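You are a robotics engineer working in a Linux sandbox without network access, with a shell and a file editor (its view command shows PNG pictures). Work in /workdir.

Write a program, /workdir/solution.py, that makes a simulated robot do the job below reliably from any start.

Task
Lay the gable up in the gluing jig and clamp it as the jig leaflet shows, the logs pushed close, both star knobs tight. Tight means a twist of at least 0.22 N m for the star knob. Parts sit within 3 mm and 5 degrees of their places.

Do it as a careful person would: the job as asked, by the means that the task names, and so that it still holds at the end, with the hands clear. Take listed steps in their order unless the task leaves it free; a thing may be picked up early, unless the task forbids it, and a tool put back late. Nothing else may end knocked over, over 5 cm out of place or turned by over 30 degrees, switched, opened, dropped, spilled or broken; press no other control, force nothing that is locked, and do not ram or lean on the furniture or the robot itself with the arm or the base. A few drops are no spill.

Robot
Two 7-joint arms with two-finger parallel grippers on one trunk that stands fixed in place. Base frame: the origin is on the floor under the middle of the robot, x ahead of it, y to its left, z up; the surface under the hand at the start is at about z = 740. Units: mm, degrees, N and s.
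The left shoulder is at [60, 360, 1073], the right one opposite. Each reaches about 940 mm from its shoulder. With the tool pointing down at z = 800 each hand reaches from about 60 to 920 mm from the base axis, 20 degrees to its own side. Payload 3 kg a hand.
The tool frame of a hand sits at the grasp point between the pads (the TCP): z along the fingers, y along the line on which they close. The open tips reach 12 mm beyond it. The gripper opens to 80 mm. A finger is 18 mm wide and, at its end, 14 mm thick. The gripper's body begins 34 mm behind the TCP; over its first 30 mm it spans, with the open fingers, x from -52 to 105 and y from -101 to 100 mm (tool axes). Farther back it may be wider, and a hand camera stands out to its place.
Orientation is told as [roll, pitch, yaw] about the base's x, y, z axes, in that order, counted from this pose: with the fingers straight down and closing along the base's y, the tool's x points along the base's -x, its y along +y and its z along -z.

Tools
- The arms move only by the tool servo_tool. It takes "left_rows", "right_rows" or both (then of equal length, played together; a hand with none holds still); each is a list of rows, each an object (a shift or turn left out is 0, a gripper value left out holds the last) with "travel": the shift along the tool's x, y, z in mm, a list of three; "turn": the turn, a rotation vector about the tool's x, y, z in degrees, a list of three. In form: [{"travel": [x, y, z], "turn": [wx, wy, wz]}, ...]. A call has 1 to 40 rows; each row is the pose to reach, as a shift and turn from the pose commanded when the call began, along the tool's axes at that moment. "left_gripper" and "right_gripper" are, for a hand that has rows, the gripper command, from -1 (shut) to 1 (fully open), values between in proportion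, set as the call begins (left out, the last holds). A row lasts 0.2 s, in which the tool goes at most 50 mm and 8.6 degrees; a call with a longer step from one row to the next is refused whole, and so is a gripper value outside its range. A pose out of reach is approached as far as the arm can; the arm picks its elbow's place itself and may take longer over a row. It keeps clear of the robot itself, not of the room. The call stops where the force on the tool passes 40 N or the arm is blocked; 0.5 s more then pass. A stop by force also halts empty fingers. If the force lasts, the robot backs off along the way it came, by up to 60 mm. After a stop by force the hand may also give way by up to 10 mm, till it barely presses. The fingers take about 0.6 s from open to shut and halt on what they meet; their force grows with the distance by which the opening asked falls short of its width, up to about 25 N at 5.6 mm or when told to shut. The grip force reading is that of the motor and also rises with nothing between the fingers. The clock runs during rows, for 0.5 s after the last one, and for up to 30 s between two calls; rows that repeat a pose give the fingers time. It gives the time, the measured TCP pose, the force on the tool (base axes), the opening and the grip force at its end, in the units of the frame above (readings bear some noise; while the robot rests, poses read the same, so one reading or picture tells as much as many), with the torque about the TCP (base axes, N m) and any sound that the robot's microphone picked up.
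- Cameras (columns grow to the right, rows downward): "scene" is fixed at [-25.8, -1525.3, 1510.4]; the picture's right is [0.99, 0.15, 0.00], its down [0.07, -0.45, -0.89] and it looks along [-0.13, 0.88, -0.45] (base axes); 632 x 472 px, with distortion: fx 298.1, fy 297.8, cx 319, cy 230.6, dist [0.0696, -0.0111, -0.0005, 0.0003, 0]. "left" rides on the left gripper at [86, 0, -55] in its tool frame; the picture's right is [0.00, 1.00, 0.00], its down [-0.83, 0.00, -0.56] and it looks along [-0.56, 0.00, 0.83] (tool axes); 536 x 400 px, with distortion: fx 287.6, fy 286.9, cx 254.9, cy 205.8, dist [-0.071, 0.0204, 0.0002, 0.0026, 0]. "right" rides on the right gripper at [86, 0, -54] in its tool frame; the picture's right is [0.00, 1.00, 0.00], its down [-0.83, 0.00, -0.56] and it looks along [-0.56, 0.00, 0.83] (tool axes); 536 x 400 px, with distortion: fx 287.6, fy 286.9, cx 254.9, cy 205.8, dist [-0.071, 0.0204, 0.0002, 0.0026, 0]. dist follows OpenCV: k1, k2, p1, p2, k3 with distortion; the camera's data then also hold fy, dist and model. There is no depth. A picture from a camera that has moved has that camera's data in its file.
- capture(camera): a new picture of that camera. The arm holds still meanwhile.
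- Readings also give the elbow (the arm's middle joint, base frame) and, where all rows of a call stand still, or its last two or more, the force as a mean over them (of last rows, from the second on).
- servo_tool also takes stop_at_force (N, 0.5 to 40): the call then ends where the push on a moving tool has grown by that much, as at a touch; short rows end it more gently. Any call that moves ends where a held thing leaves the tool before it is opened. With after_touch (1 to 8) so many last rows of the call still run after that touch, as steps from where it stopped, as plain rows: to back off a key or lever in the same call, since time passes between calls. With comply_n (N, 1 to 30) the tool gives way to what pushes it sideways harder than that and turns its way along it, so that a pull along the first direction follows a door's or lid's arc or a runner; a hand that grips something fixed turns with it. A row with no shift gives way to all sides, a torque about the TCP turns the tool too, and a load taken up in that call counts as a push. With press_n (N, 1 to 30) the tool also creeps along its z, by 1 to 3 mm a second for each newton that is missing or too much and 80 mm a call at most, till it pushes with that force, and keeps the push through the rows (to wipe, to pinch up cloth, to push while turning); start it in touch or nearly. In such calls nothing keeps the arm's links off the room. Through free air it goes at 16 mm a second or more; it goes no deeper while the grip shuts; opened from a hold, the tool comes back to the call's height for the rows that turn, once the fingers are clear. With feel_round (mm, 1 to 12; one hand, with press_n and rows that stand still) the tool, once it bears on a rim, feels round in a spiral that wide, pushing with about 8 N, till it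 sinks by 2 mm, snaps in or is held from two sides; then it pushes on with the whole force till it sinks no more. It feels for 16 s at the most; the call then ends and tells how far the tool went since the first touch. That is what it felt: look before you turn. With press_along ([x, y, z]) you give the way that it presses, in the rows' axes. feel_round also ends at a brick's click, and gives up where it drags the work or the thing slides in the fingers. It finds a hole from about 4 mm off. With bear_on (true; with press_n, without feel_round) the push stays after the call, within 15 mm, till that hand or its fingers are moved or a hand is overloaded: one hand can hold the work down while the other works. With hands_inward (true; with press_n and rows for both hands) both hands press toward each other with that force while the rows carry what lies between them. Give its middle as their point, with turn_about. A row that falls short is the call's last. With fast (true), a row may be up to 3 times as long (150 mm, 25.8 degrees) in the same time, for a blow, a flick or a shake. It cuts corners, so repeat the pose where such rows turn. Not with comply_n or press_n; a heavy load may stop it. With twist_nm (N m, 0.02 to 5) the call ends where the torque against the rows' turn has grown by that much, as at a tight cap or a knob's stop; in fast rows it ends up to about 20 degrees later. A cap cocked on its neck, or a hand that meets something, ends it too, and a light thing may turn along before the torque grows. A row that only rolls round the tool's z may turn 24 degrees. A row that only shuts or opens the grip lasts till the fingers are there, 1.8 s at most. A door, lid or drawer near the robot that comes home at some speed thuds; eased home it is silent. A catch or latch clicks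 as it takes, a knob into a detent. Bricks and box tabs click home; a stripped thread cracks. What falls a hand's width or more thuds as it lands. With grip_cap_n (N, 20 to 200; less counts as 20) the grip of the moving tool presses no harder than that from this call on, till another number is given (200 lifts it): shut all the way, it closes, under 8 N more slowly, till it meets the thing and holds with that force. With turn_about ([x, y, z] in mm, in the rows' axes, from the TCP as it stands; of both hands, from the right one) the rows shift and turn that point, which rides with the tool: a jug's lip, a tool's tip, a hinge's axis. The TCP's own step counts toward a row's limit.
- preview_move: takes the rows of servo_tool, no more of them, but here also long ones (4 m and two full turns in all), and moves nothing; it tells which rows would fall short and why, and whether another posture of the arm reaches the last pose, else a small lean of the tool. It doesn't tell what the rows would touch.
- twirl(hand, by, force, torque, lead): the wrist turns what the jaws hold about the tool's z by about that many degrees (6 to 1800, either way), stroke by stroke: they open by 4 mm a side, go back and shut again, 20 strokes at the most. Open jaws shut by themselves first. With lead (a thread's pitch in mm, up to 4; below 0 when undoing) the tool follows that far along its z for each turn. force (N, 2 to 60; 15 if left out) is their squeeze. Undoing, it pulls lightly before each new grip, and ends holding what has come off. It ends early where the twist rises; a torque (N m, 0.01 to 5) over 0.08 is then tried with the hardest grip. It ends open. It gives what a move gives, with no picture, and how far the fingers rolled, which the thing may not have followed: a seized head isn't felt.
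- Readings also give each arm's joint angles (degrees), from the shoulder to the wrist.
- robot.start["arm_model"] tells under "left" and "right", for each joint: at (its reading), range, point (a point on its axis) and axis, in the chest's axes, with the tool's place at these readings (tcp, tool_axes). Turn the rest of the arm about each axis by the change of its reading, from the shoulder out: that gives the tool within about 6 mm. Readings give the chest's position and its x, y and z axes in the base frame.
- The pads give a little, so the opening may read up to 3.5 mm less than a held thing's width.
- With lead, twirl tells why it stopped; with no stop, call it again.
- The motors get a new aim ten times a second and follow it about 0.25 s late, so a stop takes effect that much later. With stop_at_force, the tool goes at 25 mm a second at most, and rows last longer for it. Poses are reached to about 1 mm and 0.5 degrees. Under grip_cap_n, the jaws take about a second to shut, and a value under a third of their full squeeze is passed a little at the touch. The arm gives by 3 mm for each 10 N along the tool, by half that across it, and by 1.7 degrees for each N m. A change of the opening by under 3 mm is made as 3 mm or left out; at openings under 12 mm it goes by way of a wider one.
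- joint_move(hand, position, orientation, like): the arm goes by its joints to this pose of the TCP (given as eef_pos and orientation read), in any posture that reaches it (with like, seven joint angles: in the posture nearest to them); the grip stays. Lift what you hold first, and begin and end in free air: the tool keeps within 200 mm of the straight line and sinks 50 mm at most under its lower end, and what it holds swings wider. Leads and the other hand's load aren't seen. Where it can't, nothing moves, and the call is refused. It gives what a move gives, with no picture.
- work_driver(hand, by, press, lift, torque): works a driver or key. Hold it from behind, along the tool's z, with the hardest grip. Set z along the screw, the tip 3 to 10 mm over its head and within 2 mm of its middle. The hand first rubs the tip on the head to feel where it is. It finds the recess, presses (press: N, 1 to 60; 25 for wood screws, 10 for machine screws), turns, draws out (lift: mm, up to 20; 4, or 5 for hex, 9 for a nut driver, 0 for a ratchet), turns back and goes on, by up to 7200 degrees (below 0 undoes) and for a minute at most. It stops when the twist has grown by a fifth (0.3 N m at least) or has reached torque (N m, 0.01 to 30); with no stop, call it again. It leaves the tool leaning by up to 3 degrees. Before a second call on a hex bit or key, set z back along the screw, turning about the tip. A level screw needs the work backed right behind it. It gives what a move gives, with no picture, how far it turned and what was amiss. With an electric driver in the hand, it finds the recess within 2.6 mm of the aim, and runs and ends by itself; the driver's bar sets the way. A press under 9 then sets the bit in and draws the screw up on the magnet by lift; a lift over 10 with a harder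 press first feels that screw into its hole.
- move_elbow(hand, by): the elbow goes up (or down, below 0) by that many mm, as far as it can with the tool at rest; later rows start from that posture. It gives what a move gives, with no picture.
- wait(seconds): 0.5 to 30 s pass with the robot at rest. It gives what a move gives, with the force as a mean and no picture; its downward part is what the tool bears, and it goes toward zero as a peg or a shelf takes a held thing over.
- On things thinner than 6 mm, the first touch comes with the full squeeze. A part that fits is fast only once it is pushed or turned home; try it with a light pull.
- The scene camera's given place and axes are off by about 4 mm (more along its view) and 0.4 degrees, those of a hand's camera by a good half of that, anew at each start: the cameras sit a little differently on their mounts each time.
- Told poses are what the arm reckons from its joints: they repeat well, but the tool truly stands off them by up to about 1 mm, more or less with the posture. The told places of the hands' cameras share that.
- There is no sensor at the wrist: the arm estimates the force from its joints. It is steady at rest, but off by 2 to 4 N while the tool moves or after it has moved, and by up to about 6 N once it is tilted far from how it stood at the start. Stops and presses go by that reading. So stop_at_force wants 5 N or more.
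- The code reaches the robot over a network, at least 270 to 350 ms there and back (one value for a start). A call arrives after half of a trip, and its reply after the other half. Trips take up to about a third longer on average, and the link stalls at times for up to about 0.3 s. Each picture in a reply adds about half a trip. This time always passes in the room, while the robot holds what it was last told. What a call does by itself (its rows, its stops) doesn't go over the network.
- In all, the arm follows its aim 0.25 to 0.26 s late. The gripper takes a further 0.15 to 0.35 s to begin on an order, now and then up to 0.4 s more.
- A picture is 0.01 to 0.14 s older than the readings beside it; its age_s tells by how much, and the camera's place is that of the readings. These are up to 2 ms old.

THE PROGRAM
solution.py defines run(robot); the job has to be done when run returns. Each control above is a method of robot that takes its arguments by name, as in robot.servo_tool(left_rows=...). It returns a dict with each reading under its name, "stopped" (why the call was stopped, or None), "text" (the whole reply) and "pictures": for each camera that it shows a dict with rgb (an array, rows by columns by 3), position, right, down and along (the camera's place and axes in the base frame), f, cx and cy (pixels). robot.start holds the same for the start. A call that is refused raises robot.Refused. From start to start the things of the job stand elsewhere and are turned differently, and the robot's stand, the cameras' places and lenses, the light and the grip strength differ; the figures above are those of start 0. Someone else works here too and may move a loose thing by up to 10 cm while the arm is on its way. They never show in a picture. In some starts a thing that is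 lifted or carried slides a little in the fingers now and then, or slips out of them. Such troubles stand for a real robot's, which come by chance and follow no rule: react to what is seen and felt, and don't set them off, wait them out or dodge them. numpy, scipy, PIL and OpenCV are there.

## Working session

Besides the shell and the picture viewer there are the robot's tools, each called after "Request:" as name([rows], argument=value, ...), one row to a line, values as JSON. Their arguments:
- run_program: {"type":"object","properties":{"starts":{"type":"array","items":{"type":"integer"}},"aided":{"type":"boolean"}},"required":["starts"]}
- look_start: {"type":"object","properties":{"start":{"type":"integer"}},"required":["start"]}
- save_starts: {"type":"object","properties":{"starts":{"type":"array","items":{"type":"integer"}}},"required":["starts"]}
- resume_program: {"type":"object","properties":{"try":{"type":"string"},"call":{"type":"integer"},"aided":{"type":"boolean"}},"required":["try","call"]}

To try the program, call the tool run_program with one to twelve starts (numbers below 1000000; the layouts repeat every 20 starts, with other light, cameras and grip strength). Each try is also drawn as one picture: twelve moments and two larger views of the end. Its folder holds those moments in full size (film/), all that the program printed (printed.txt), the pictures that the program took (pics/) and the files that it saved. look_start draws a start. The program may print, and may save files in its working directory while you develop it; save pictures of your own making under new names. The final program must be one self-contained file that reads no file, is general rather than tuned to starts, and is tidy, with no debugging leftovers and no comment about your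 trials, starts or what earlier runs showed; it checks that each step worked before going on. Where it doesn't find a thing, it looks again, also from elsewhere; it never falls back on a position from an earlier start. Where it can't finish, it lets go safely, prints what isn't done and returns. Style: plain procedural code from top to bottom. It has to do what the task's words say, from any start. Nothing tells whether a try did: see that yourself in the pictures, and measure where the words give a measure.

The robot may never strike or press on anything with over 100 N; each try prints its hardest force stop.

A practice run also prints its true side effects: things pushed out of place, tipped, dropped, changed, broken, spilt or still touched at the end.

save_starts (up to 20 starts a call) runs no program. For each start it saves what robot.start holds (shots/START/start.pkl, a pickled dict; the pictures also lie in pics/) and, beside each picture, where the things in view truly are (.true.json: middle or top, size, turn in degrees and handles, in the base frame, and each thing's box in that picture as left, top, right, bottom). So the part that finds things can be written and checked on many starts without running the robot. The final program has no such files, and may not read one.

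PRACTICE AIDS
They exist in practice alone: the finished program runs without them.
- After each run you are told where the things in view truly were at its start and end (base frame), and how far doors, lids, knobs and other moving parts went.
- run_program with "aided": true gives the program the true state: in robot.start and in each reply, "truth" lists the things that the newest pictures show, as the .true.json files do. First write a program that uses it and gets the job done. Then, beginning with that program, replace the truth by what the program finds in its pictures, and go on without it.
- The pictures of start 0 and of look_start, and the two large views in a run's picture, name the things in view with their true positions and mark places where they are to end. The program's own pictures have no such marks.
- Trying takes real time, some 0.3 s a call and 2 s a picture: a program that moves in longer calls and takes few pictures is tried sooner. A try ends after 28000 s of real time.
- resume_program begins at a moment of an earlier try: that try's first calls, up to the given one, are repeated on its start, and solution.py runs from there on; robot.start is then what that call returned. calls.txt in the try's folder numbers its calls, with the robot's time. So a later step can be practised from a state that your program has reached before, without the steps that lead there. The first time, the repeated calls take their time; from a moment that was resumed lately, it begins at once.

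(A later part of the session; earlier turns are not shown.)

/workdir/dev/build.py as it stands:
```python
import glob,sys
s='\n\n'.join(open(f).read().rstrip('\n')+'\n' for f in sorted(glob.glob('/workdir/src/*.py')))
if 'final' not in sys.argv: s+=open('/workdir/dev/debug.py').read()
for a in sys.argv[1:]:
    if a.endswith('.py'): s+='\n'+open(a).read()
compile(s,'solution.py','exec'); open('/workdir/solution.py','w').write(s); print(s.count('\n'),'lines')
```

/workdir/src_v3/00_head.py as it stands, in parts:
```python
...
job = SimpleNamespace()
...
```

Request:
run_program(starts=[200,201,202,203,204,205,206,207,208,209])

```text
start 200: the program ran to its end; ended at 1183 s after 347 calls; force stops 0; side effects: none; picture: runs/024_start200/film.png
truly, at the start (base frame, mm): eaves mitered log middle [625.0, 321.0, 756.0], turned -90.0 degrees; lower mitered log middle [462.0, 302.0, 756.0], turned -70.0 degrees; upper mitered log middle [690.0, 313.0, 756.0], turned -90.0 degrees; peak mitered log middle [560.0, 403.0, 756.0], turned -118.0 degrees; heel spacer middle [523.0, -412.0, 756.0], turned -54.0 degrees; clamping bar middle [439.0, -377.0, 751.0], turned 92.0 degrees; thick washer middle [610.0, -201.0, 758.0], turned -88.0 degrees; clamping bar middle [530.0, -264.0, 755.0], turned 91.0 degrees; thick washer middle [613.0, -271.0, 758.0], turned -88.0 degrees; star knob middle [758.0, -267.0, 753.0], turned 166.0 degrees; star knob middle [673.0, -414.0, 759.0], turned 39.0 degrees; clamp board middle [594.0, -292.0, 751.0], turned -88.0 degrees; gluing jig middle [620.0, 20.0, 771.0], turned -90.0 degrees; gable stock board middle [600.0, 325.0, 744.0], turned -90.0 degrees; jig leaflet middle [872.0, 54.0, 873.0], turned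 -89.0 degrees; bed leaflet middle [889.0, -400.0, 873.0], turned -90.0 degrees
truly, at the end (base frame, mm): eaves mitered log middle [561.0, 20.0, 768.0], turned -90.0 degrees; lower mitered log middle [580.0, 20.0, 768.0], turned -90.0 degrees; upper mitered log middle [600.0, 21.0, 768.0], turned -90.0 degrees; peak mitered log middle [619.0, 20.0, 768.0], turned -90.0 degrees; clamping bar middle [628.0, -14.0, 781.0], turned 0.0 degrees; thick washer middle [654.0, -15.0, 789.0], turned -74.0 degrees; heel spacer middle [697.0, -14.0, 768.0], turned -83.0 degrees; clamping bar middle [628.0, 55.0, 781.0], turned 0.0 degrees; thick washer middle [654.0, 55.0, 789.0], turned -73.0 degrees; star knob middle [654.0, -15.0, 801.0], turned 164.0 degrees; star knob middle [654.0, 55.0, 801.0], turned 43.0 degrees
truly, parts that move: gift box left front ear turns from 90 (shut) to 0 (open) degrees: -0 at the start, -0 to -0 on the way, -0 at the end
Setback: the peak log slipped out of the fingers
The gable is laid up and clamped.

start 201: the program ran to its end; ended at 3743 s after 1084 calls; force stops 0; side effects: none; picture: runs/024_start201/film.png
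truly, at the start (base frame, mm): eaves mitered log middle [625.0, 271.0, 756.0], turned -90.0 degrees; lower mitered log middle [495.0, 287.0, 756.0], turned -90.0 degrees; upper mitered log middle [677.0, 238.0, 756.0], turned 95.0 degrees; peak mitered log middle [553.0, 385.0, 756.0], turned -103.0 degrees; heel spacer middle [726.0, -426.0, 756.0], turned 158.0 degrees; clamping bar middle [480.0, -421.0, 755.0], turned 89.0 degrees; thick washer middle [620.0, -245.0, 758.0], turned -90.0 degrees; heel spacer middle [724.0, -472.0, 756.0], turned -155.0 degrees; clamping bar middle [550.0, -315.0, 755.0], turned -90.0 degrees; thick washer middle [620.0, -315.0, 758.0], turned -90.0 degrees; star knob middle [527.0, -474.0, 759.0], turned -92.0 degrees; star knob middle [762.0, -373.0, 751.0], turned -83.0 degrees; gable stock board middle [600.0, 275.0, 744.0], turned -90.0 degrees; clamp board middle [600.0, -335.0, 751.0], turned -90.0 degrees; gluing jig middle [620.0, -30.0, 771.0], turned -90.0 degrees
truly, at the end (base frame, mm): eaves mitered log middle [560.0, -30.0, 768.0], turned -90.0 degrees; lower mitered log middle [580.0, -30.0, 768.0], turned -90.0 degrees; upper mitered log middle [599.0, -30.0, 768.0], turned -90.0 degrees; peak mitered log middle [619.0, -30.0, 768.0], turned -90.0 degrees; heel spacer middle [726.0, -426.0, 756.0], turned 158.0 degrees; clamping bar middle [480.0, -421.0, 755.0], turned 89.0 degrees; heel spacer middle [724.0, -472.0, 756.0], turned -155.0 degrees; clamping bar middle [550.0, -315.0, 755.0], turned -90.0 degrees; star knob middle [527.0, -474.0, 759.0], turned -92.0 degrees; star knob middle [762.0, -373.0, 751.0], turned -83.0 degrees
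Setback: the spacer was not found
Setback: the spacer was not found
Setback: the spacer was not found
Setback: the spacer was not found
Setback: the spacer was not found
Setback: the spacer was not found
Setback: the spacer was not found
Setback: the spacer was not found
Setback: the spacer was not found
Setback: the spacer was not found
Setback: the spacer was not found
Setback: the spacer was not found
Setback: the spacer was not found
Setback: the spacer was not found
Not done: spacer, spacer, bar, bar, washer, washer, knob, knob

start 202: the program ran to its end; ended at 987 s after 278 calls; force stops 0; side effects: none; picture: runs/024_start202/film.png
truly, at the start (base frame, mm): eaves mitered log middle [525.0, 371.0, 756.0], turned -90.0 degrees; lower mitered log middle [380.0, 452.0, 756.0], turned 92.0 degrees; upper mitered log middle [590.0, 363.0, 756.0], turned -90.0 degrees; peak mitered log middle [461.0, 397.0, 756.0], turned 113.0 degrees; clamping bar middle [356.0, -298.0, 755.0], turned -103.0 degrees; thick washer middle [520.0, -145.0, 758.0], turned -90.0 degrees; heel spacer middle [568.0, -329.0, 756.0], turned -37.0 degrees; clamping bar middle [450.0, -215.0, 755.0], turned -90.0 degrees; thick washer middle [520.0, -215.0, 758.0], turned -90.0 degrees; star knob middle [631.0, -195.0, 759.0], turned -45.0 degrees; star knob middle [365.0, -158.0, 759.0], turned 166.0 degrees; clamp board middle [500.0, -235.0, 751.0], turned -90.0 degrees; gluing jig middle [520.0, 70.0, 771.0], turned -90.0 degrees; bed leaflet middle [789.0, -350.0, 873.0], turned -90.0 degrees; gable stock board middle [500.0, 375.0, 744.0], turned -90.0 degrees; jig leaflet middle [780.0, 202.0, 873.0], turned -91.0 degrees
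truly, at the end (base frame, mm): eaves mitered log middle [458.0, 70.0, 768.0], turned -90.0 degrees; lower mitered log middle [478.0, 70.0, 768.0], turned -90.0 degrees; upper mitered log middle [498.0, 69.0, 768.0], turned -90.0 degrees; peak mitered log middle [517.0, 69.0, 768.0], turned -90.0 degrees; heel spacer middle [594.0, 104.0, 768.0], turned -62.0 degrees; clamping bar middle [526.0, 34.0, 781.0], turned 0.0 degrees; thick washer middle [552.0, 34.0, 789.0], turned -75.0 degrees; heel spacer middle [595.0, 33.0, 768.0], turned -7.0 degrees; clamping bar middle [526.0, 103.0, 781.0], turned 0.0 degrees; star knob middle [553.0, 104.0, 801.0], turned -48.0 degrees; star knob middle [552.0, 34.0, 801.0], turned 149.0 degrees
The gable is laid up and clamped.

start 203: the program ran to its end; ended at 1050 s after 296 calls; force stops 0; side effects: none; picture: runs/024_start203/film.png
truly, at the start (base frame, mm): eaves mitered log middle [649.0, 256.0, 756.0], turned -90.0 degrees; lower mitered log middle [510.0, 227.0, 756.0], turned 106.0 degrees; upper mitered log middle [713.0, 271.0, 756.0], turned -89.0 degrees; peak mitered log middle [582.0, 285.0, 756.0], turned -89.0 degrees; heel spacer middle [541.0, -447.0, 756.0], turned 147.0 degrees; clamping bar middle [540.0, -315.0, 755.0], turned -90.0 degrees; thick washer middle [670.0, -245.0, 758.0], turned -90.0 degrees; heel spacer middle [652.0, -494.0, 747.0], turned -110.0 degrees; clamping bar middle [600.0, -315.0, 755.0], turned -90.0 degrees; thick washer middle [670.0, -315.0, 758.0], turned -90.0 degrees; star knob middle [763.0, -309.0, 759.0], turned 72.0 degrees; star knob middle [816.0, -427.0, 753.0], turned 115.0 degrees; gable stock board middle [622.0, 282.0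, 744.0], turned -89.0 degrees; clamp board middle [650.0, -335.0, 751.0], turned -90.0 degrees; gluing jig middle [670.0, -30.0, 771.0], turned -90.0 degrees
truly, at the end (base frame, mm): eaves mitered log middle [610.0, -30.0, 768.0], turned -90.0 degrees; lower mitered log middle [629.0, -30.0, 768.0], turned -90.0 degrees; clamping bar middle [678.0, 4.0, 781.0], turned 0.0 degrees; clamping bar middle [678.0, -65.0, 781.0], turned 0.0 degrees; star knob middle [704.0, 5.0, 801.0], turned 73.0 degrees; star knob middle [704.0, -65.0, 801.0], turned 89.0 degrees
truly, parts that move: gift box left lid wing turns from 90 (shut) to 0 (open) degrees: 0 at the start, 0 to 0 on the way, 0 at the end; gift box left back ear turns from 90 (shut) to 0 (open) degrees: 0 at the start, 0 to 0 on the way, 0 at the end; gift box left side turns from 90 (shut) to 0 (open) degrees: 0 at the start, 0 to 0 on the way, 0 at the end; gift box left front ear turns from 90 (shut) to 0 (open) degrees: -0 at the start, -0 to -0 on the way, -0 at the end
The gable is laid up and clamped.

start 204: the program ran to its end; ended at 946 s after 253 calls; force stops 0; side effects: none; picture: runs/024_start204/film.png
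truly, at the start (base frame, mm): eaves mitered log middle [625.0, 421.0, 756.0], turned -90.0 degrees; lower mitered log middle [434.0, 364.0, 752.0], turned 100.0 degrees; upper mitered log middle [690.0, 413.0, 756.0], turned -90.0 degrees; peak mitered log middle [531.0, 474.0, 756.0], turned 86.0 degrees; heel spacer middle [641.0, -261.0, 756.0], turned 81.0 degrees; clamping bar middle [454.0, -239.0, 753.0], turned -71.0 degrees; thick washer middle [634.0, -97.0, 758.0], turned -90.0 degrees; heel spacer middle [702.0, -314.0, 756.0], turned -154.0 degrees; clamping bar middle [570.0, -247.0, 755.0], turned -96.0 degrees; thick washer middle [634.0, -167.0, 758.0], turned -90.0 degrees; star knob middle [754.0, -180.0, 759.0], turned -97.0 degrees; star knob middle [712.0, -113.0, 759.0], turned 144.0 degrees; clamp board middle [614.0, -187.0, 751.0], turned -90.0 degrees; gable stock board middle [600.0, 425.0, 744.0], turned -90.0 degrees; bed leaflet middle [889.0, -300.0, 873.0], turned -90.0 degrees; gluing jig middle [620.0, 120.0, 771.0], turned -90.0 degrees
truly, at the end (base frame, mm): eaves mitered log middle [560.0, 121.0, 768.0], turned -90.0 degrees; lower mitered log middle [579.0, 121.0, 768.0], turned -90.0 degrees; upper mitered log middle [599.0, 120.0, 768.0], turned -90.0 degrees; peak mitered log middle [618.0, 120.0, 768.0], turned -90.0 degrees; heel spacer middle [696.0, 155.0, 768.0], turned 115.0 degrees; clamping bar middle [628.0, 155.0, 781.0], turned 0.0 degrees; thick washer middle [654.0, 154.0, 789.0], turned -60.0 degrees; heel spacer middle [696.0, 86.0, 768.0], turned -135.0 degrees; clamping bar middle [627.0, 85.0, 781.0], turned 0.0 degrees; star knob middle [654.0, 85.0, 801.0], turned -104.0 degrees; star knob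 middle [654.0, 155.0, 801.0], turned 116.0 degrees
truly, parts that move: gift box left side turns from 90 (shut) to 0 (open) degrees: 0 at the start, 0 to 0 on the way, 0 at the end; gift box left back ear turns from 90 (shut) to 0 (open) degrees: 0 at the start, 0 to 0 on the way, 0 at the end
The gable is laid up and clamped.

start 205: the program ran to its end; ended at 898 s after 248 calls; force stops 0; side effects: none; picture: runs/024_start205/film.png
truly, at the start (base frame, mm): eaves mitered log middle [475.0, 371.0, 756.0], turned -90.0 degrees; lower mitered log middle [314.0, 327.0, 756.0], turned 131.0 degrees; upper mitered log middle [553.0, 314.0, 756.0], turned 90.0 degrees; peak mitered log middle [322.0, 456.0, 756.0], turned -178.0 degrees; clamping bar middle [304.0, -157.0, 755.0], turned 117.0 degrees; clamping bar middle [400.0, -215.0, 755.0], turned -90.0 degrees; star knob middle [592.0, -283.0, 759.0], turned -70.0 degrees; gable stock board middle [450.0, 375.0, 744.0], turned -90.0 degrees; bed leaflet middle [739.0, -350.0, 873.0], turned -90.0 degrees; jig leaflet middle [724.0, 128.0, 873.0], turned -92.0 degrees; clamp board middle [450.0, -235.0, 751.0], turned -90.0 degrees; gluing jig middle [470.0, 70.0, 771.0], turned -90.0 degrees; doll blanket middle [744.0, 525.0, 761.0], its own corners [[713.0, 525.0, 741.0], [721.0, 426.0, 742.0], [759.0, 457.0, 753.0], [848.0, 642.0, 750.0]], 29% lying open
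truly, at the end (base frame, mm): eaves mitered log middle [406.0, 70.0, 768.0], turned -90.0 degrees; lower mitered log middle [426.0, 70.0, 768.0], turned -90.0 degrees; upper mitered log middle [445.0, 70.0, 768.0], turned -90.0 degrees; peak mitered log middle [465.0, 70.0, 768.0], turned -90.0 degrees; heel spacer middle [542.0, 105.0, 768.0], turned -21.0 degrees; clamping bar middle [474.0, 35.0, 781.0], turned 0.0 degrees; thick washer middle [500.0, 35.0, 789.0], turned -74.0 degrees; heel spacer middle [542.0, 36.0, 768.0], turned 48.0 degrees; clamping bar middle [474.0, 106.0, 781.0], turned 0.0 degrees; star knob middle [500.0, 35.0, 801.0], turned -61.0 degrees; star knob middle [500.0, 105.0, 801.0], turned 10.0 degrees
The gable is laid up and clamped.

start 206: the program ran to its end; ended at 902 s after 258 calls; force stops 0; side effects: none; picture: runs/024_start206/film.png
truly, at the start (base frame, mm): eaves mitered log middle [475.0, 421.0, 756.0], turned -90.0 degrees; lower mitered log middle [345.0, 437.0, 756.0], turned -90.0 degrees; upper mitered log middle [540.0, 413.0, 756.0], turned -90.0 degrees; peak mitered log middle [437.0, 526.0, 756.0], turned -84.0 degrees; heel spacer middle [456.0, -277.0, 756.0], turned -3.0 degrees; thick washer middle [483.0, -104.0, 758.0], turned -89.0 degrees; clamping bar middle [414.0, -175.0, 755.0], turned -89.0 degrees; thick washer middle [484.0, -174.0, 758.0], turned -89.0 degrees; star knob middle [568.0, -299.0, 759.0], turned 92.0 degrees; star knob middle [549.0, -189.0, 759.0], turned 99.0 degrees; gluing jig middle [470.0, 120.0, 771.0], turned -90.0 degrees; jig leaflet middle [735.0, 170.0, 873.0], turned -90.0 degrees; gable stock board middle [450.0, 425.0, 744.0],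 turned -90.0 degrees; clamp board middle [464.0, -194.0, 751.0], turned -89.0 degrees; doll blanket middle [744.0, 575.0, 761.0], its own corners [[713.0, 575.0, 741.0], [720.0, 477.0, 742.0], [759.0, 508.0, 753.0], [848.0, 693.0, 750.0]], 29% lying open; bed leaflet middle [739.0, -300.0, 873.0], turned -90.0 degrees
truly, at the end (base frame, mm): eaves mitered log middle [409.0, 120.0, 768.0], turned -90.0 degrees; lower mitered log middle [429.0, 120.0, 768.0], turned -90.0 degrees; upper mitered log middle [448.0, 119.0, 768.0], turned -90.0 degrees; peak mitered log middle [468.0, 119.0, 768.0], turned -90.0 degrees; heel spacer middle [545.0, 153.0, 768.0], turned 28.0 degrees; clamping bar middle [477.0, 84.0, 781.0], turned 0.0 degrees; thick washer middle [503.0, 153.0, 789.0], turned -75.0 degrees; heel spacer middle [545.0, 84.0, 768.0], turned -170.0 degrees; clamping bar middle [477.0, 153.0, 781.0], turned 0.0 degrees; star knob middle [503.0, 84.0, 801.0], turned 107.0 degrees; star knob middle [503.0, 154.0, 801.0], turned 93.0 degrees
Setback: the upper log is no longer where it was
The gable is laid up and clamped.

start 207: the program ran to its end; ended at 843 s after 242 calls; force stops 0; side effects: none; picture: runs/024_start207/film.png
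truly, at the start (base frame, mm): eaves mitered log middle [558.0, 322.0, 756.0], turned -89.0 degrees; lower mitered log middle [427.0, 336.0, 756.0], turned -89.0 degrees; upper mitered log middle [623.0, 315.0, 756.0], turned -89.0 degrees; peak mitered log middle [489.0, 402.0, 756.0], turned -112.0 degrees; heel spacer middle [412.0, -210.0, 756.0], turned 106.0 degrees; clamping bar middle [635.0, -429.0, 755.0], turned -78.0 degrees; thick washer middle [570.0, -195.0, 758.0], turned -90.0 degrees; heel spacer middle [509.0, -478.0, 747.0], turned -146.0 degrees; clamping bar middle [407.0, -327.0, 755.0], turned 58.0 degrees; thick washer middle [570.0, -265.0, 758.0], turned -90.0 degrees; star knob middle [514.0, -371.0, 759.0], turned 149.0 degrees; star knob middle [668.0, -229.0, 759.0], turned -112.0 degrees; gable stock board middle [532.0, 326.0, 744.0], turned -89.0 degrees; clamp board middle [550.0, -285.0, 751.0], turned -90.0 degrees; bed leaflet middle [839.0, -400.0, 873.0], turned -90.0 degrees; gluing jig middle [570.0, 20.0, 771.0], turned -90.0 degrees
truly, at the end (base frame, mm): eaves mitered log middle [508.0, 20.0, 768.0], turned -90.0 degrees; lower mitered log middle [528.0, 20.0, 768.0], turned -90.0 degrees; upper mitered log middle [547.0, 20.0, 768.0], turned -90.0 degrees; peak mitered log middle [567.0, 19.0, 768.0], turned -90.0 degrees; clamping bar middle [576.0, -15.0, 781.0], turned 0.0 degrees; thick washer middle [603.0, -15.0, 789.0], turned -75.0 degrees; clamping bar middle [576.0, 55.0, 781.0], turned 0.0 degrees; star knob middle [602.0, 55.0, 801.0], turned 152.0 degrees; star knob middle [602.0, -15.0, 801.0], turned -120.0 degrees
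The gable is laid up and clamped.

start 208: the program ran to its end; ended at 928 s after 272 calls; force stops 0; side effects: none; picture: runs/024_start208/film.png
truly, at the start (base frame, mm): eaves mitered log middle [475.0, 271.0, 756.0], turned -90.0 degrees; lower mitered log middle [308.0, 348.0, 756.0], turned -114.0 degrees; upper mitered log middle [540.0, 263.0, 756.0], turned -90.0 degrees; peak mitered log middle [410.0, 279.0, 756.0], turned -90.0 degrees; heel spacer middle [416.0, -351.0, 756.0], turned -92.0 degrees; clamping bar middle [303.0, -405.0, 755.0], turned -87.0 degrees; heel spacer middle [553.0, -343.0, 756.0], turned 68.0 degrees; clamping bar middle [477.0, -447.0, 755.0], turned 146.0 degrees; star knob middle [537.0, -263.0, 759.0], turned 161.0 degrees; star knob middle [493.0, -326.0, 759.0], turned -86.0 degrees; jig leaflet middle [725.0, 71.0, 873.0], turned -90.0 degrees; gable stock board middle [450.0, 275.0, 744.0], turned -90.0 degrees; bed leaflet middle [739.0, -450.0, 873.0], turned -90.0 degrees; doll blanket middle [744.0, 425.0, 761.0], its own corners [[713.0, 425.0, 741.0], [721.0, 326.0, 742.0], [759.0, 357.0, 753.0], [848.0, 542.0, 750.0]], 29% lying open; gluing jig middle [470.0, -30.0, 771.0], turned -90.0 degrees; clamp board middle [426.0, -332.0, 751.0], turned -92.0 degrees
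truly, at the end (base frame, mm): eaves mitered log middle [409.0, -31.0, 768.0], turned -90.0 degrees; lower mitered log middle [428.0, -31.0, 768.0], turned -90.0 degrees; upper mitered log middle [448.0, -31.0, 768.0], turned -90.0 degrees; peak mitered log middle [467.0, -31.0, 768.0], turned -90.0 degrees; thick washer middle [503.0, -67.0, 789.0], turned -76.0 degrees; star knob middle [503.0, 3.0, 801.0], turned 165.0 degrees
truly, parts that move: gift box left lid wing turns from 90 (shut) to 0 (open) degrees: 0 at the start, 0 to 0 on the way, 0 at the end; gift box left side turns from 90 (shut) to 0 (open) degrees: 0 at the start, 0 to 0 on the way, 0 at the end; gift box inner wall turns from 90 (shut) to 0 (open) degrees: -0 at the start, -0 to -0 on the way, -0 at the end; gift box left front ear turns from 90 (shut) to 0 (open) degrees: -0 at the start, -0 to -0 on the way, -0 at the end
Setback: the views of the jig do not agree
Setback: the eaves log slipped out of the fingers
The gable is laid up and clamped.

start 209: the program ran to its end; ended at 898 s after 259 calls; force stops 0; side effects: none; picture: runs/024_start209/film.png
truly, at the start (base frame, mm): eaves mitered log middle [625.0, 371.0, 756.0], turned -90.0 degrees; lower mitered log middle [484.0, 417.0, 756.0], turned -61.0 degrees; upper mitered log middle [690.0, 363.0, 756.0], turned -90.0 degrees; peak mitered log middle [560.0, 379.0, 756.0], turned -90.0 degrees; heel spacer middle [722.0, -287.0, 756.0], turned -45.0 degrees; clamping bar middle [480.0, -214.0, 755.0], turned -94.0 degrees; thick washer middle [615.0, -153.0, 758.0], turned -94.0 degrees; heel spacer middle [518.0, -381.0, 756.0], turned 20.0 degrees; clamping bar middle [532.0, -198.0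, 755.0], turned -104.0 degrees; thick washer middle [610.0, -223.0, 758.0], turned -94.0 degrees; star knob middle [603.0, -368.0, 759.0], turned 168.0 degrees; star knob middle [682.0, -382.0, 759.0], turned -128.0 degrees; clamp board middle [589.0, -241.0, 751.0], turned -94.0 degrees; gluing jig middle [620.0, 70.0, 771.0], turned -90.0 degrees; gable stock board middle [600.0, 375.0, 744.0], turned -90.0 degrees; jig leaflet middle [875.0, 108.0, 873.0], turned -89.0 degrees
truly, at the end (base frame, mm): eaves mitered log middle [557.0, 75.0, 768.0], turned -89.0 degrees; lower mitered log middle [579.0, 69.0, 768.0], turned -90.0 degrees; upper mitered log middle [598.0, 69.0, 768.0], turned -90.0 degrees; peak mitered log middle [618.0, 69.0, 768.0], turned -90.0 degrees; heel spacer middle [695.0, 33.0, 768.0], turned -15.0 degrees; clamping bar middle [627.0, 34.0, 781.0], turned 0.0 degrees; thick washer middle [653.0, 34.0, 789.0], turned -78.0 degrees; heel spacer middle [695.0, 103.0, 768.0], turned 45.0 degrees; clamping bar middle [627.0, 104.0, 781.0], turned -1.0 degrees
Setback: the eaves log is no longer where it was
The gable is laid up and clamped.
```

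View /workdir/runs/024_start209/film.png

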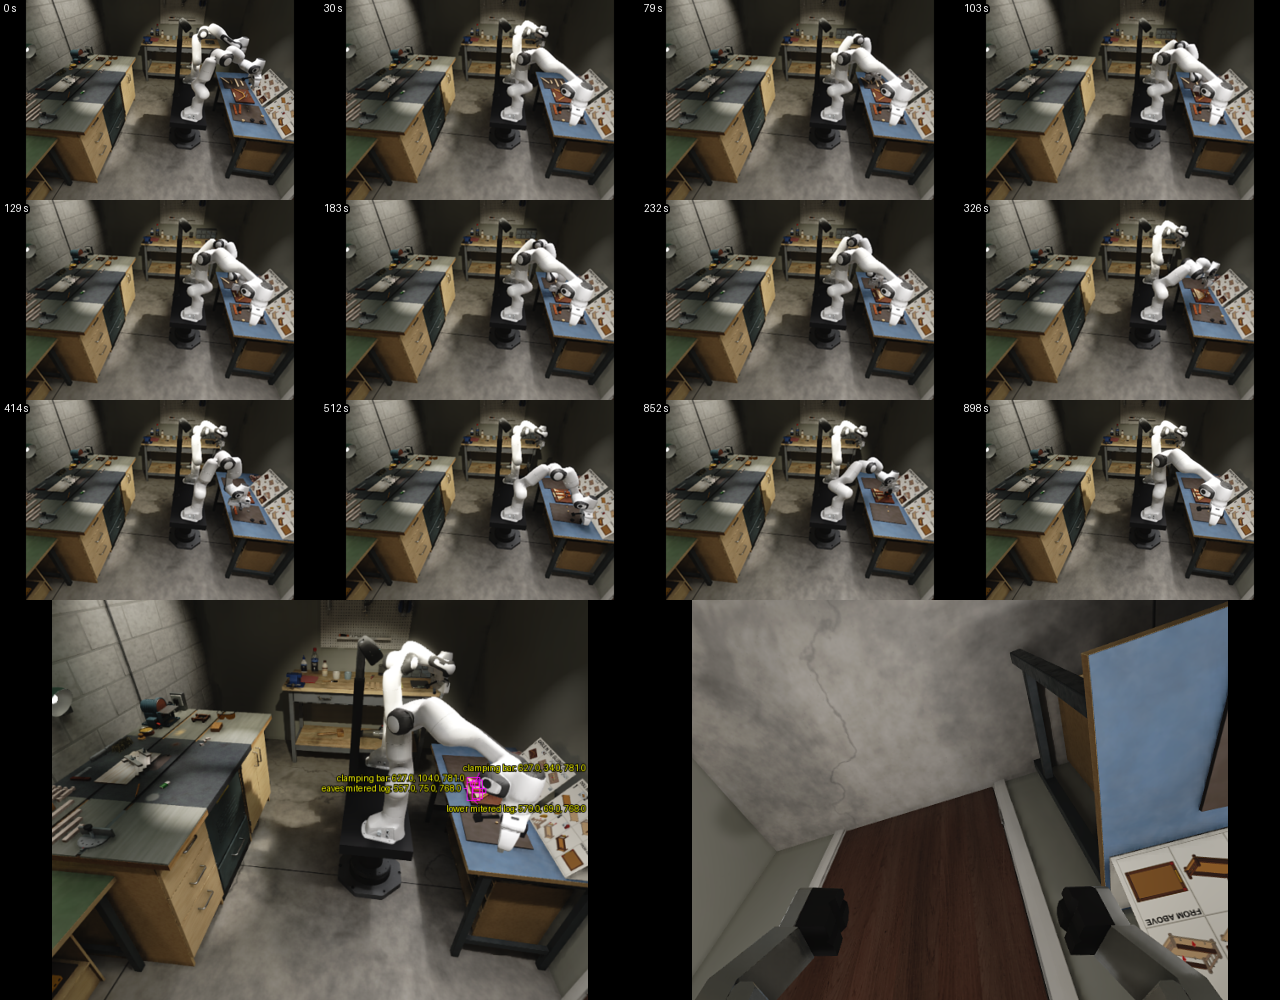

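```bash
cd /workdir; cat /tmp/mk0.txt /tmp/mk1.txt; ls runs/024_start209/pics | wc -l; ls runs/024_start209/pics | tr '\n' ' ' | sed 's/\.png//g; s/[0-9]*_[a-z]*\.json//g'; head -c 600 runs/024_start209/calls.txt; ls runs/024_start209/pics/*.json | head -1 | xargs cat
```

```text
023_start181 18
023_start182 19
023_start187 30
023_start188 12
023_start189 30
023_start190 30
023_start193 18
138
 000_left  000_right  000_scene  004_right  006_right  009_right  011_right  014_right  018_left  021_left  024_left  026_left  029_left  031_left  034_left  036_left  039_left  047_left  062_left  065_left  072_left  086_left  089_left  096_left  109_left  112_left  116_left  119_left  121_left  123_left  126_left  133_left  146_left  149_right  151_right  154_right  156_right  159_right  165_right  172_right  177_right  179_right  185_right  191_right  195_right  199_left  206_left  209_left  213_left  217_right  223_right  226_right  231_right  233_right  240_right  243_right  247_right  249_right  256_right  259_right  263_right  265_right  272_right  275_right  284_right  286_right  292_right  298_right  306_right 1 3.7 s servo_tool
2 5.9 s servo_tool
3 6.2 s capture
4 10.0 s servo_tool
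5 10.4 s capture
6 12.8 s servo_tool
7 13.2 s capture
8 17.4 s servo_tool
9 17.8 s capture
10 22.1 s servo_tool
11 22.4 s capture
12 29.6 s servo_tool
13 34.5 s servo_tool
14 34.9 s capture
15 37.3 s servo_tool
16 37.7 s capture
17 41.9 s servo_tool
18 42.3 s capture
19 46.4 s servo_tool
20 46.7 s capture
21 53.5 s servo_tool
22 53.9 s capture
23 56.3 s servo_tool
24 56.7 s capture
25 59.3 s servo_tool
26 59.7 s capture
27 62.1 s servo_tool
28 62.5 s capture
29 73.9 s servo_tool
30 74.2 s capture
31 76.2 s servo_tool
32 {"position": [467.6, 330.9, 1129.1], "right": [-0.0001, 1.0, 0.0009], "down": [0.8282, -0.0005, 0.5605], "along": [0.5605, 0.0008, -0.8282], "f": 287.6, "cx": 254.9, "cy": 205.8, "fy": 286.9, "dist": [-0.071, 0.0204, 0.0002, 0.0026, 0], "model": "radial", "age_s": 0.038}
```

```bash
cd /workdir; cat > /tmp/m.py <<'E'
import cv2,sys,numpy as np
run=sys.argv[1]; ims=[]
for n in sys.argv[2:]:
    import glob
    f=glob.glob(f'runs/{run}/pics/{int(n):03d}_*.png')[0]; im=cv2.imread(f); im=(255*(im/255.)**0.6).astype(np.uint8)[::-1,::-1].copy()
    cv2.putText(im,n,(5,20),0,0.7,(0,255,255),2); ims.append(im)
while len(ims)%3: ims.append(ims[0]*0)
cv2.imwrite('/tmp/a.png',np.vstack([np.hstack(ims[i:i+3]) for i in range(0,len(ims),3)]))
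E
cp /tmp/m.py dev/montage.py; python dev/montage.py 024_start209 133 146 177 195 226 243 256 272 306; cat /tmp/mk0.txt; ps aux | grep mkset | head -3
```

```text
023_start181 18
023_start182 19
agent     6747  0.0  0.0   4320  2676 ?        S    14:44   0:00 grep mkset
```

View /tmp/a.png

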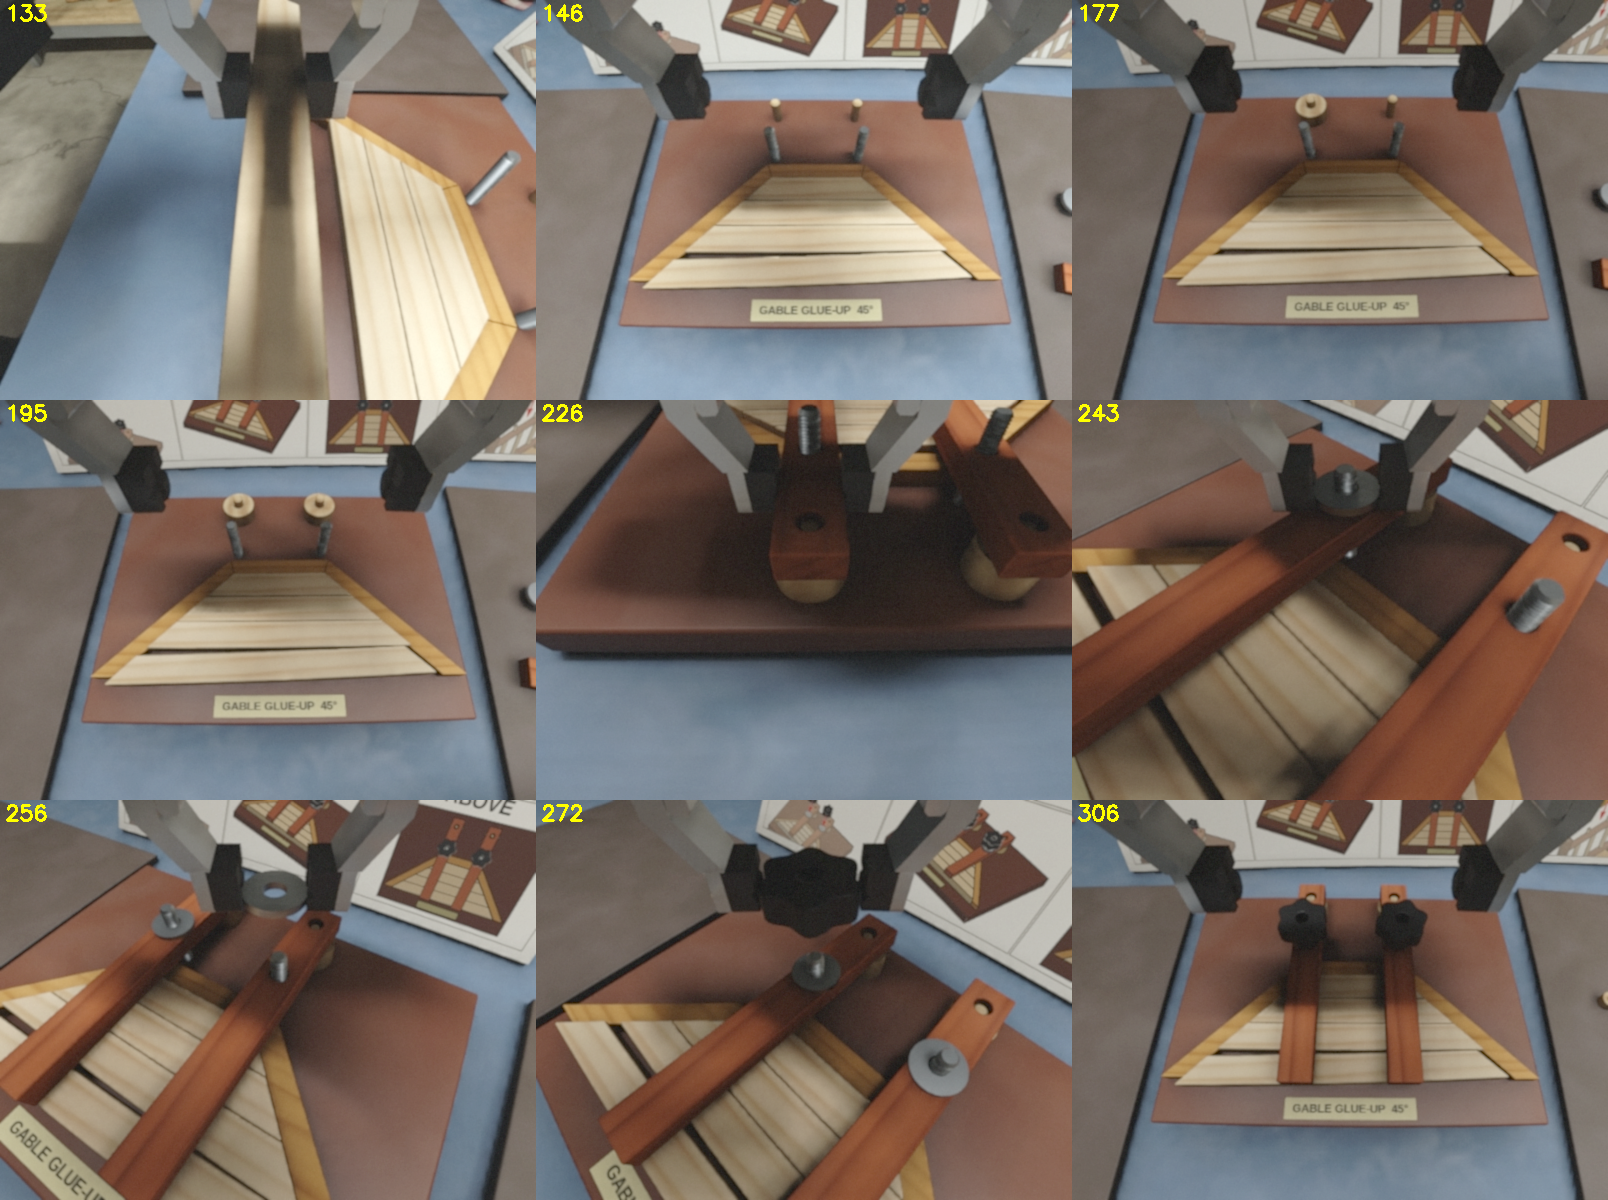

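```bash
cd /workdir; export OMP_NUM_THREADS=1 OPENBLAS_NUM_THREADS=1; cat > dev/x_short.py <<'E'
TRIES_PER_STEP=1 if False else 3
class _Enough(BaseException): pass
_next=do_next_step
def do_next_step(after_mishap):
    if len(job.placed)>=5 or (len(job.placed)==4 and after_mishap): raise _Enough
    _next(after_mishap)
_run2=run
def run(robot):
    try: _run2(robot)
    except _Enough: print('ENOUGH',len(job.placed))
E
python dev/build.py dev/x_short.py; free -g | head -2; nohup sh -c 'for r in 184 185 186; do python dev/mkset.py runs/023_start$r; done' > /tmp/mk0.txt 2>&1 &
cd /workdir; python dev/montage.py 024_start201 $(ls runs/024_start201/pics | grep 'right.png' | cut -c1-4 | tr -d _ | awk '$1>100' | sort -n | head -4 | sed 's/^0*//')
```

```text
1581 lines
               total        used        free      shared  buff/cache   available
Mem:               3           0           2           0           0           3
```

Request:
run_program(starts=[201,208,209], aided=true)

```text
start 201: the program ran to its end; ended at 432 s after 170 calls; force stops 0; side effects: none; picture: runs/025_start201/film.png
truly, at the start (base frame, mm): eaves mitered log middle [625.0, 271.0, 756.0], turned -90.0 degrees; lower mitered log middle [495.0, 287.0, 756.0], turned -90.0 degrees; upper mitered log middle [677.0, 238.0, 756.0], turned 95.0 degrees; peak mitered log middle [553.0, 385.0, 756.0], turned -103.0 degrees; heel spacer middle [726.0, -426.0, 756.0], turned 158.0 degrees; clamping bar middle [480.0, -421.0, 755.0], turned 89.0 degrees; thick washer middle [620.0, -245.0, 758.0], turned -90.0 degrees; heel spacer middle [724.0, -472.0, 756.0], turned -155.0 degrees; clamping bar middle [550.0, -315.0, 755.0], turned -90.0 degrees; thick washer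 middle [620.0, -315.0, 758.0], turned -90.0 degrees; star knob middle [527.0, -474.0, 759.0], turned -92.0 degrees; star knob middle [762.0, -373.0, 751.0], turned -83.0 degrees; gable stock board middle [600.0, 275.0, 744.0], turned -90.0 degrees; clamp board middle [600.0, -335.0, 751.0], turned -90.0 degrees; gluing jig middle [620.0, -30.0, 771.0], turned -90.0 degrees
truly, at the end (base frame, mm): eaves mitered log middle [560.0, -30.0, 768.0], turned -90.0 degrees; lower mitered log middle [580.0, -30.0, 768.0], turned -90.0 degrees; upper mitered log middle [599.0, -30.0, 768.0], turned -90.0 degrees; peak mitered log middle [619.0, -30.0, 768.0], turned -90.0 degrees; heel spacer middle [726.0, -426.0, 756.0], turned 158.0 degrees; clamping bar middle [480.0, -421.0, 755.0], turned 89.0 degrees; thick washer middle [620.0, -245.0, 758.0], turned -90.0 degrees; heel spacer middle [696.0, 5.0, 768.0], turned -77.0 degrees; clamping bar middle [550.0, -315.0, 755.0], turned -90.0 degrees; star knob middle [527.0, -474.0, 759.0], turned -92.0 degrees; star knob middle [762.0, -373.0, 751.0], turned -83.0 degrees; gluing jig middle [620.0, -30.0, 771.0], turned -90.0 degrees; jig leaflet middle [875.0, -4.0, 873.0], turned -92.0 degrees; clamp board middle [600.0, -335.0, 751.0], turned -90.0 degrees; gable stock board middle [600.0, 275.0, 744.0], turned -90.0 degrees
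Setback: the lower log is no longer where it was
ENOUGH 5

start 208: the program ran to its end; ended at 332 s after 141 calls; force stops 0; side effects: none; picture: runs/025_start208/film.png
truly, at the start (base frame, mm): eaves mitered log middle [475.0, 271.0, 756.0], turned -90.0 degrees; lower mitered log middle [308.0, 348.0, 756.0], turned -114.0 degrees; upper mitered log middle [540.0, 263.0, 756.0], turned -90.0 degrees; peak mitered log middle [410.0, 279.0, 756.0], turned -90.0 degrees; heel spacer middle [416.0, -351.0, 756.0], turned -92.0 degrees; clamping bar middle [303.0, -405.0, 755.0], turned -87.0 degrees; heel spacer middle [553.0, -343.0, 756.0], turned 68.0 degrees; clamping bar middle [477.0, -447.0, 755.0], turned 146.0 degrees; star knob middle [537.0, -263.0, 759.0], turned 161.0 degrees; star knob middle [493.0, -326.0, 759.0], turned -86.0 degrees; jig leaflet middle [725.0, 71.0, 873.0], turned -90.0 degrees; gable stock board middle [450.0, 275.0, 744.0], turned -90.0 degrees; bed leaflet middle [739.0, -450.0, 873.0], turned -90.0 degrees; doll blanket middle [744.0, 425.0, 761.0], its own corners [[713.0, 425.0, 741.0], [721.0, 326.0, 742.0], [759.0, 357.0, 753.0], [848.0, 542.0, 750.0]], 29% lying open; gluing jig middle [470.0, -30.0, 771.0], turned -90.0 degrees; clamp board middle [426.0, -332.0, 751.0], turned -92.0 degrees
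truly, at the end (base frame, mm): eaves mitered log middle [410.0, -29.0, 768.0], turned -89.0 degrees; lower mitered log middle [429.0, -28.0, 768.0], turned -89.0 degrees; upper mitered log middle [449.0, -29.0, 768.0], turned -89.0 degrees; peak mitered log middle [468.0, -30.0, 768.0], turned -89.0 degrees; heel spacer middle [546.0, 5.0, 768.0], turned -62.0 degrees; clamping bar middle [303.0, -405.0, 755.0], turned -87.0 degrees; thick washer middle [449.0, -243.0, 758.0], turned -92.0 degrees; heel spacer middle [553.0, -343.0, 756.0], turned 68.0 degrees; clamping bar middle [477.0, -447.0, 755.0], turned 146.0 degrees; star knob middle [537.0, -263.0, 759.0], turned 161.0 degrees; star knob middle [493.0, -326.0, 759.0], turned -86.0 degrees; gluing jig middle [470.0, -30.0, 771.0], turned -90.0 degrees; jig leaflet middle [725.0, 71.0, 873.0], turned -90.0 degrees; clamp board middle [426.0, -332.0, 751.0], turned -92.0 degrees; gable stock board middle [450.0, 275.0, 744.0], turned -90.0 degrees
truly, parts that move: gift box left lid wing turns from 90 (shut) to 0 (open) degrees: 0 at the start, 0 to 0 on the way, 0 at the end; gift box left side turns from 90 (shut) to 0 (open) degrees: 0 at the start, 0 to 0 on the way, 0 at the end
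Setback: the views of the jig do not agree
ENOUGH 5

start 209: the program ran to its end; ended at 291 s after 128 calls; force stops 0; side effects: none; picture: runs/025_start209/film.png
truly, at the start (base frame, mm): eaves mitered log middle [625.0, 371.0, 756.0], turned -90.0 degrees; lower mitered log middle [484.0, 417.0, 756.0], turned -61.0 degrees; upper mitered log middle [690.0, 363.0, 756.0], turned -90.0 degrees; peak mitered log middle [560.0, 379.0, 756.0], turned -90.0 degrees; heel spacer middle [722.0, -287.0, 756.0], turned -45.0 degrees; clamping bar middle [480.0, -214.0, 755.0], turned -94.0 degrees; thick washer middle [615.0, -153.0, 758.0], turned -94.0 degrees; heel spacer middle [518.0, -381.0, 756.0], turned 20.0 degrees; clamping bar middle [532.0, -198.0, 755.0], turned -104.0 degrees; thick washer middle [610.0, -223.0, 758.0], turned -94.0 degrees; star knob middle [603.0, -368.0, 759.0], turned 168.0 degrees; star knob middle [682.0, -382.0, 759.0], turned -128.0 degrees; clamp board middle [589.0, -241.0, 751.0], turned -94.0 degrees; gluing jig middle [620.0, 70.0, 771.0], turned -90.0 degrees; gable stock board middle [600.0, 375.0, 744.0], turned -90.0 degrees; jig leaflet middle [875.0, 108.0, 873.0], turned -89.0 degrees
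truly, at the end (base frame, mm): eaves mitered log middle [560.0, 70.0, 768.0], turned -90.0 degrees; lower mitered log middle [580.0, 70.0, 768.0], turned -90.0 degrees; upper mitered log middle [599.0, 70.0, 768.0], turned -90.0 degrees; peak mitered log middle [619.0, 70.0, 768.0], turned -90.0 degrees; heel spacer middle [722.0, -287.0, 756.0], turned -45.0 degrees; clamping bar middle [480.0, -214.0, 755.0], turned -94.0 degrees; thick washer middle [615.0, -153.0, 758.0], turned -94.0 degrees; heel spacer middle [696.0, 105.0, 768.0], turned 47.0 degrees; clamping bar middle [532.0, -198.0, 755.0], turned -104.0 degrees; star knob middle [603.0, -368.0, 759.0], turned 168.0 degrees; star knob middle [682.0, -382.0, 759.0], turned -128.0 degrees; gluing jig middle [620.0, 70.0, 771.0], turned -90.0 degrees; jig leaflet middle [875.0, 108.0, 873.0], turned -89.0 degrees; gable stock board middle [600.0, 375.0, 744.0], turned -90.0 degrees; clamp board middle [589.0, -241.0, 751.0], turned -94.0 degrees
ENOUGH 5
```

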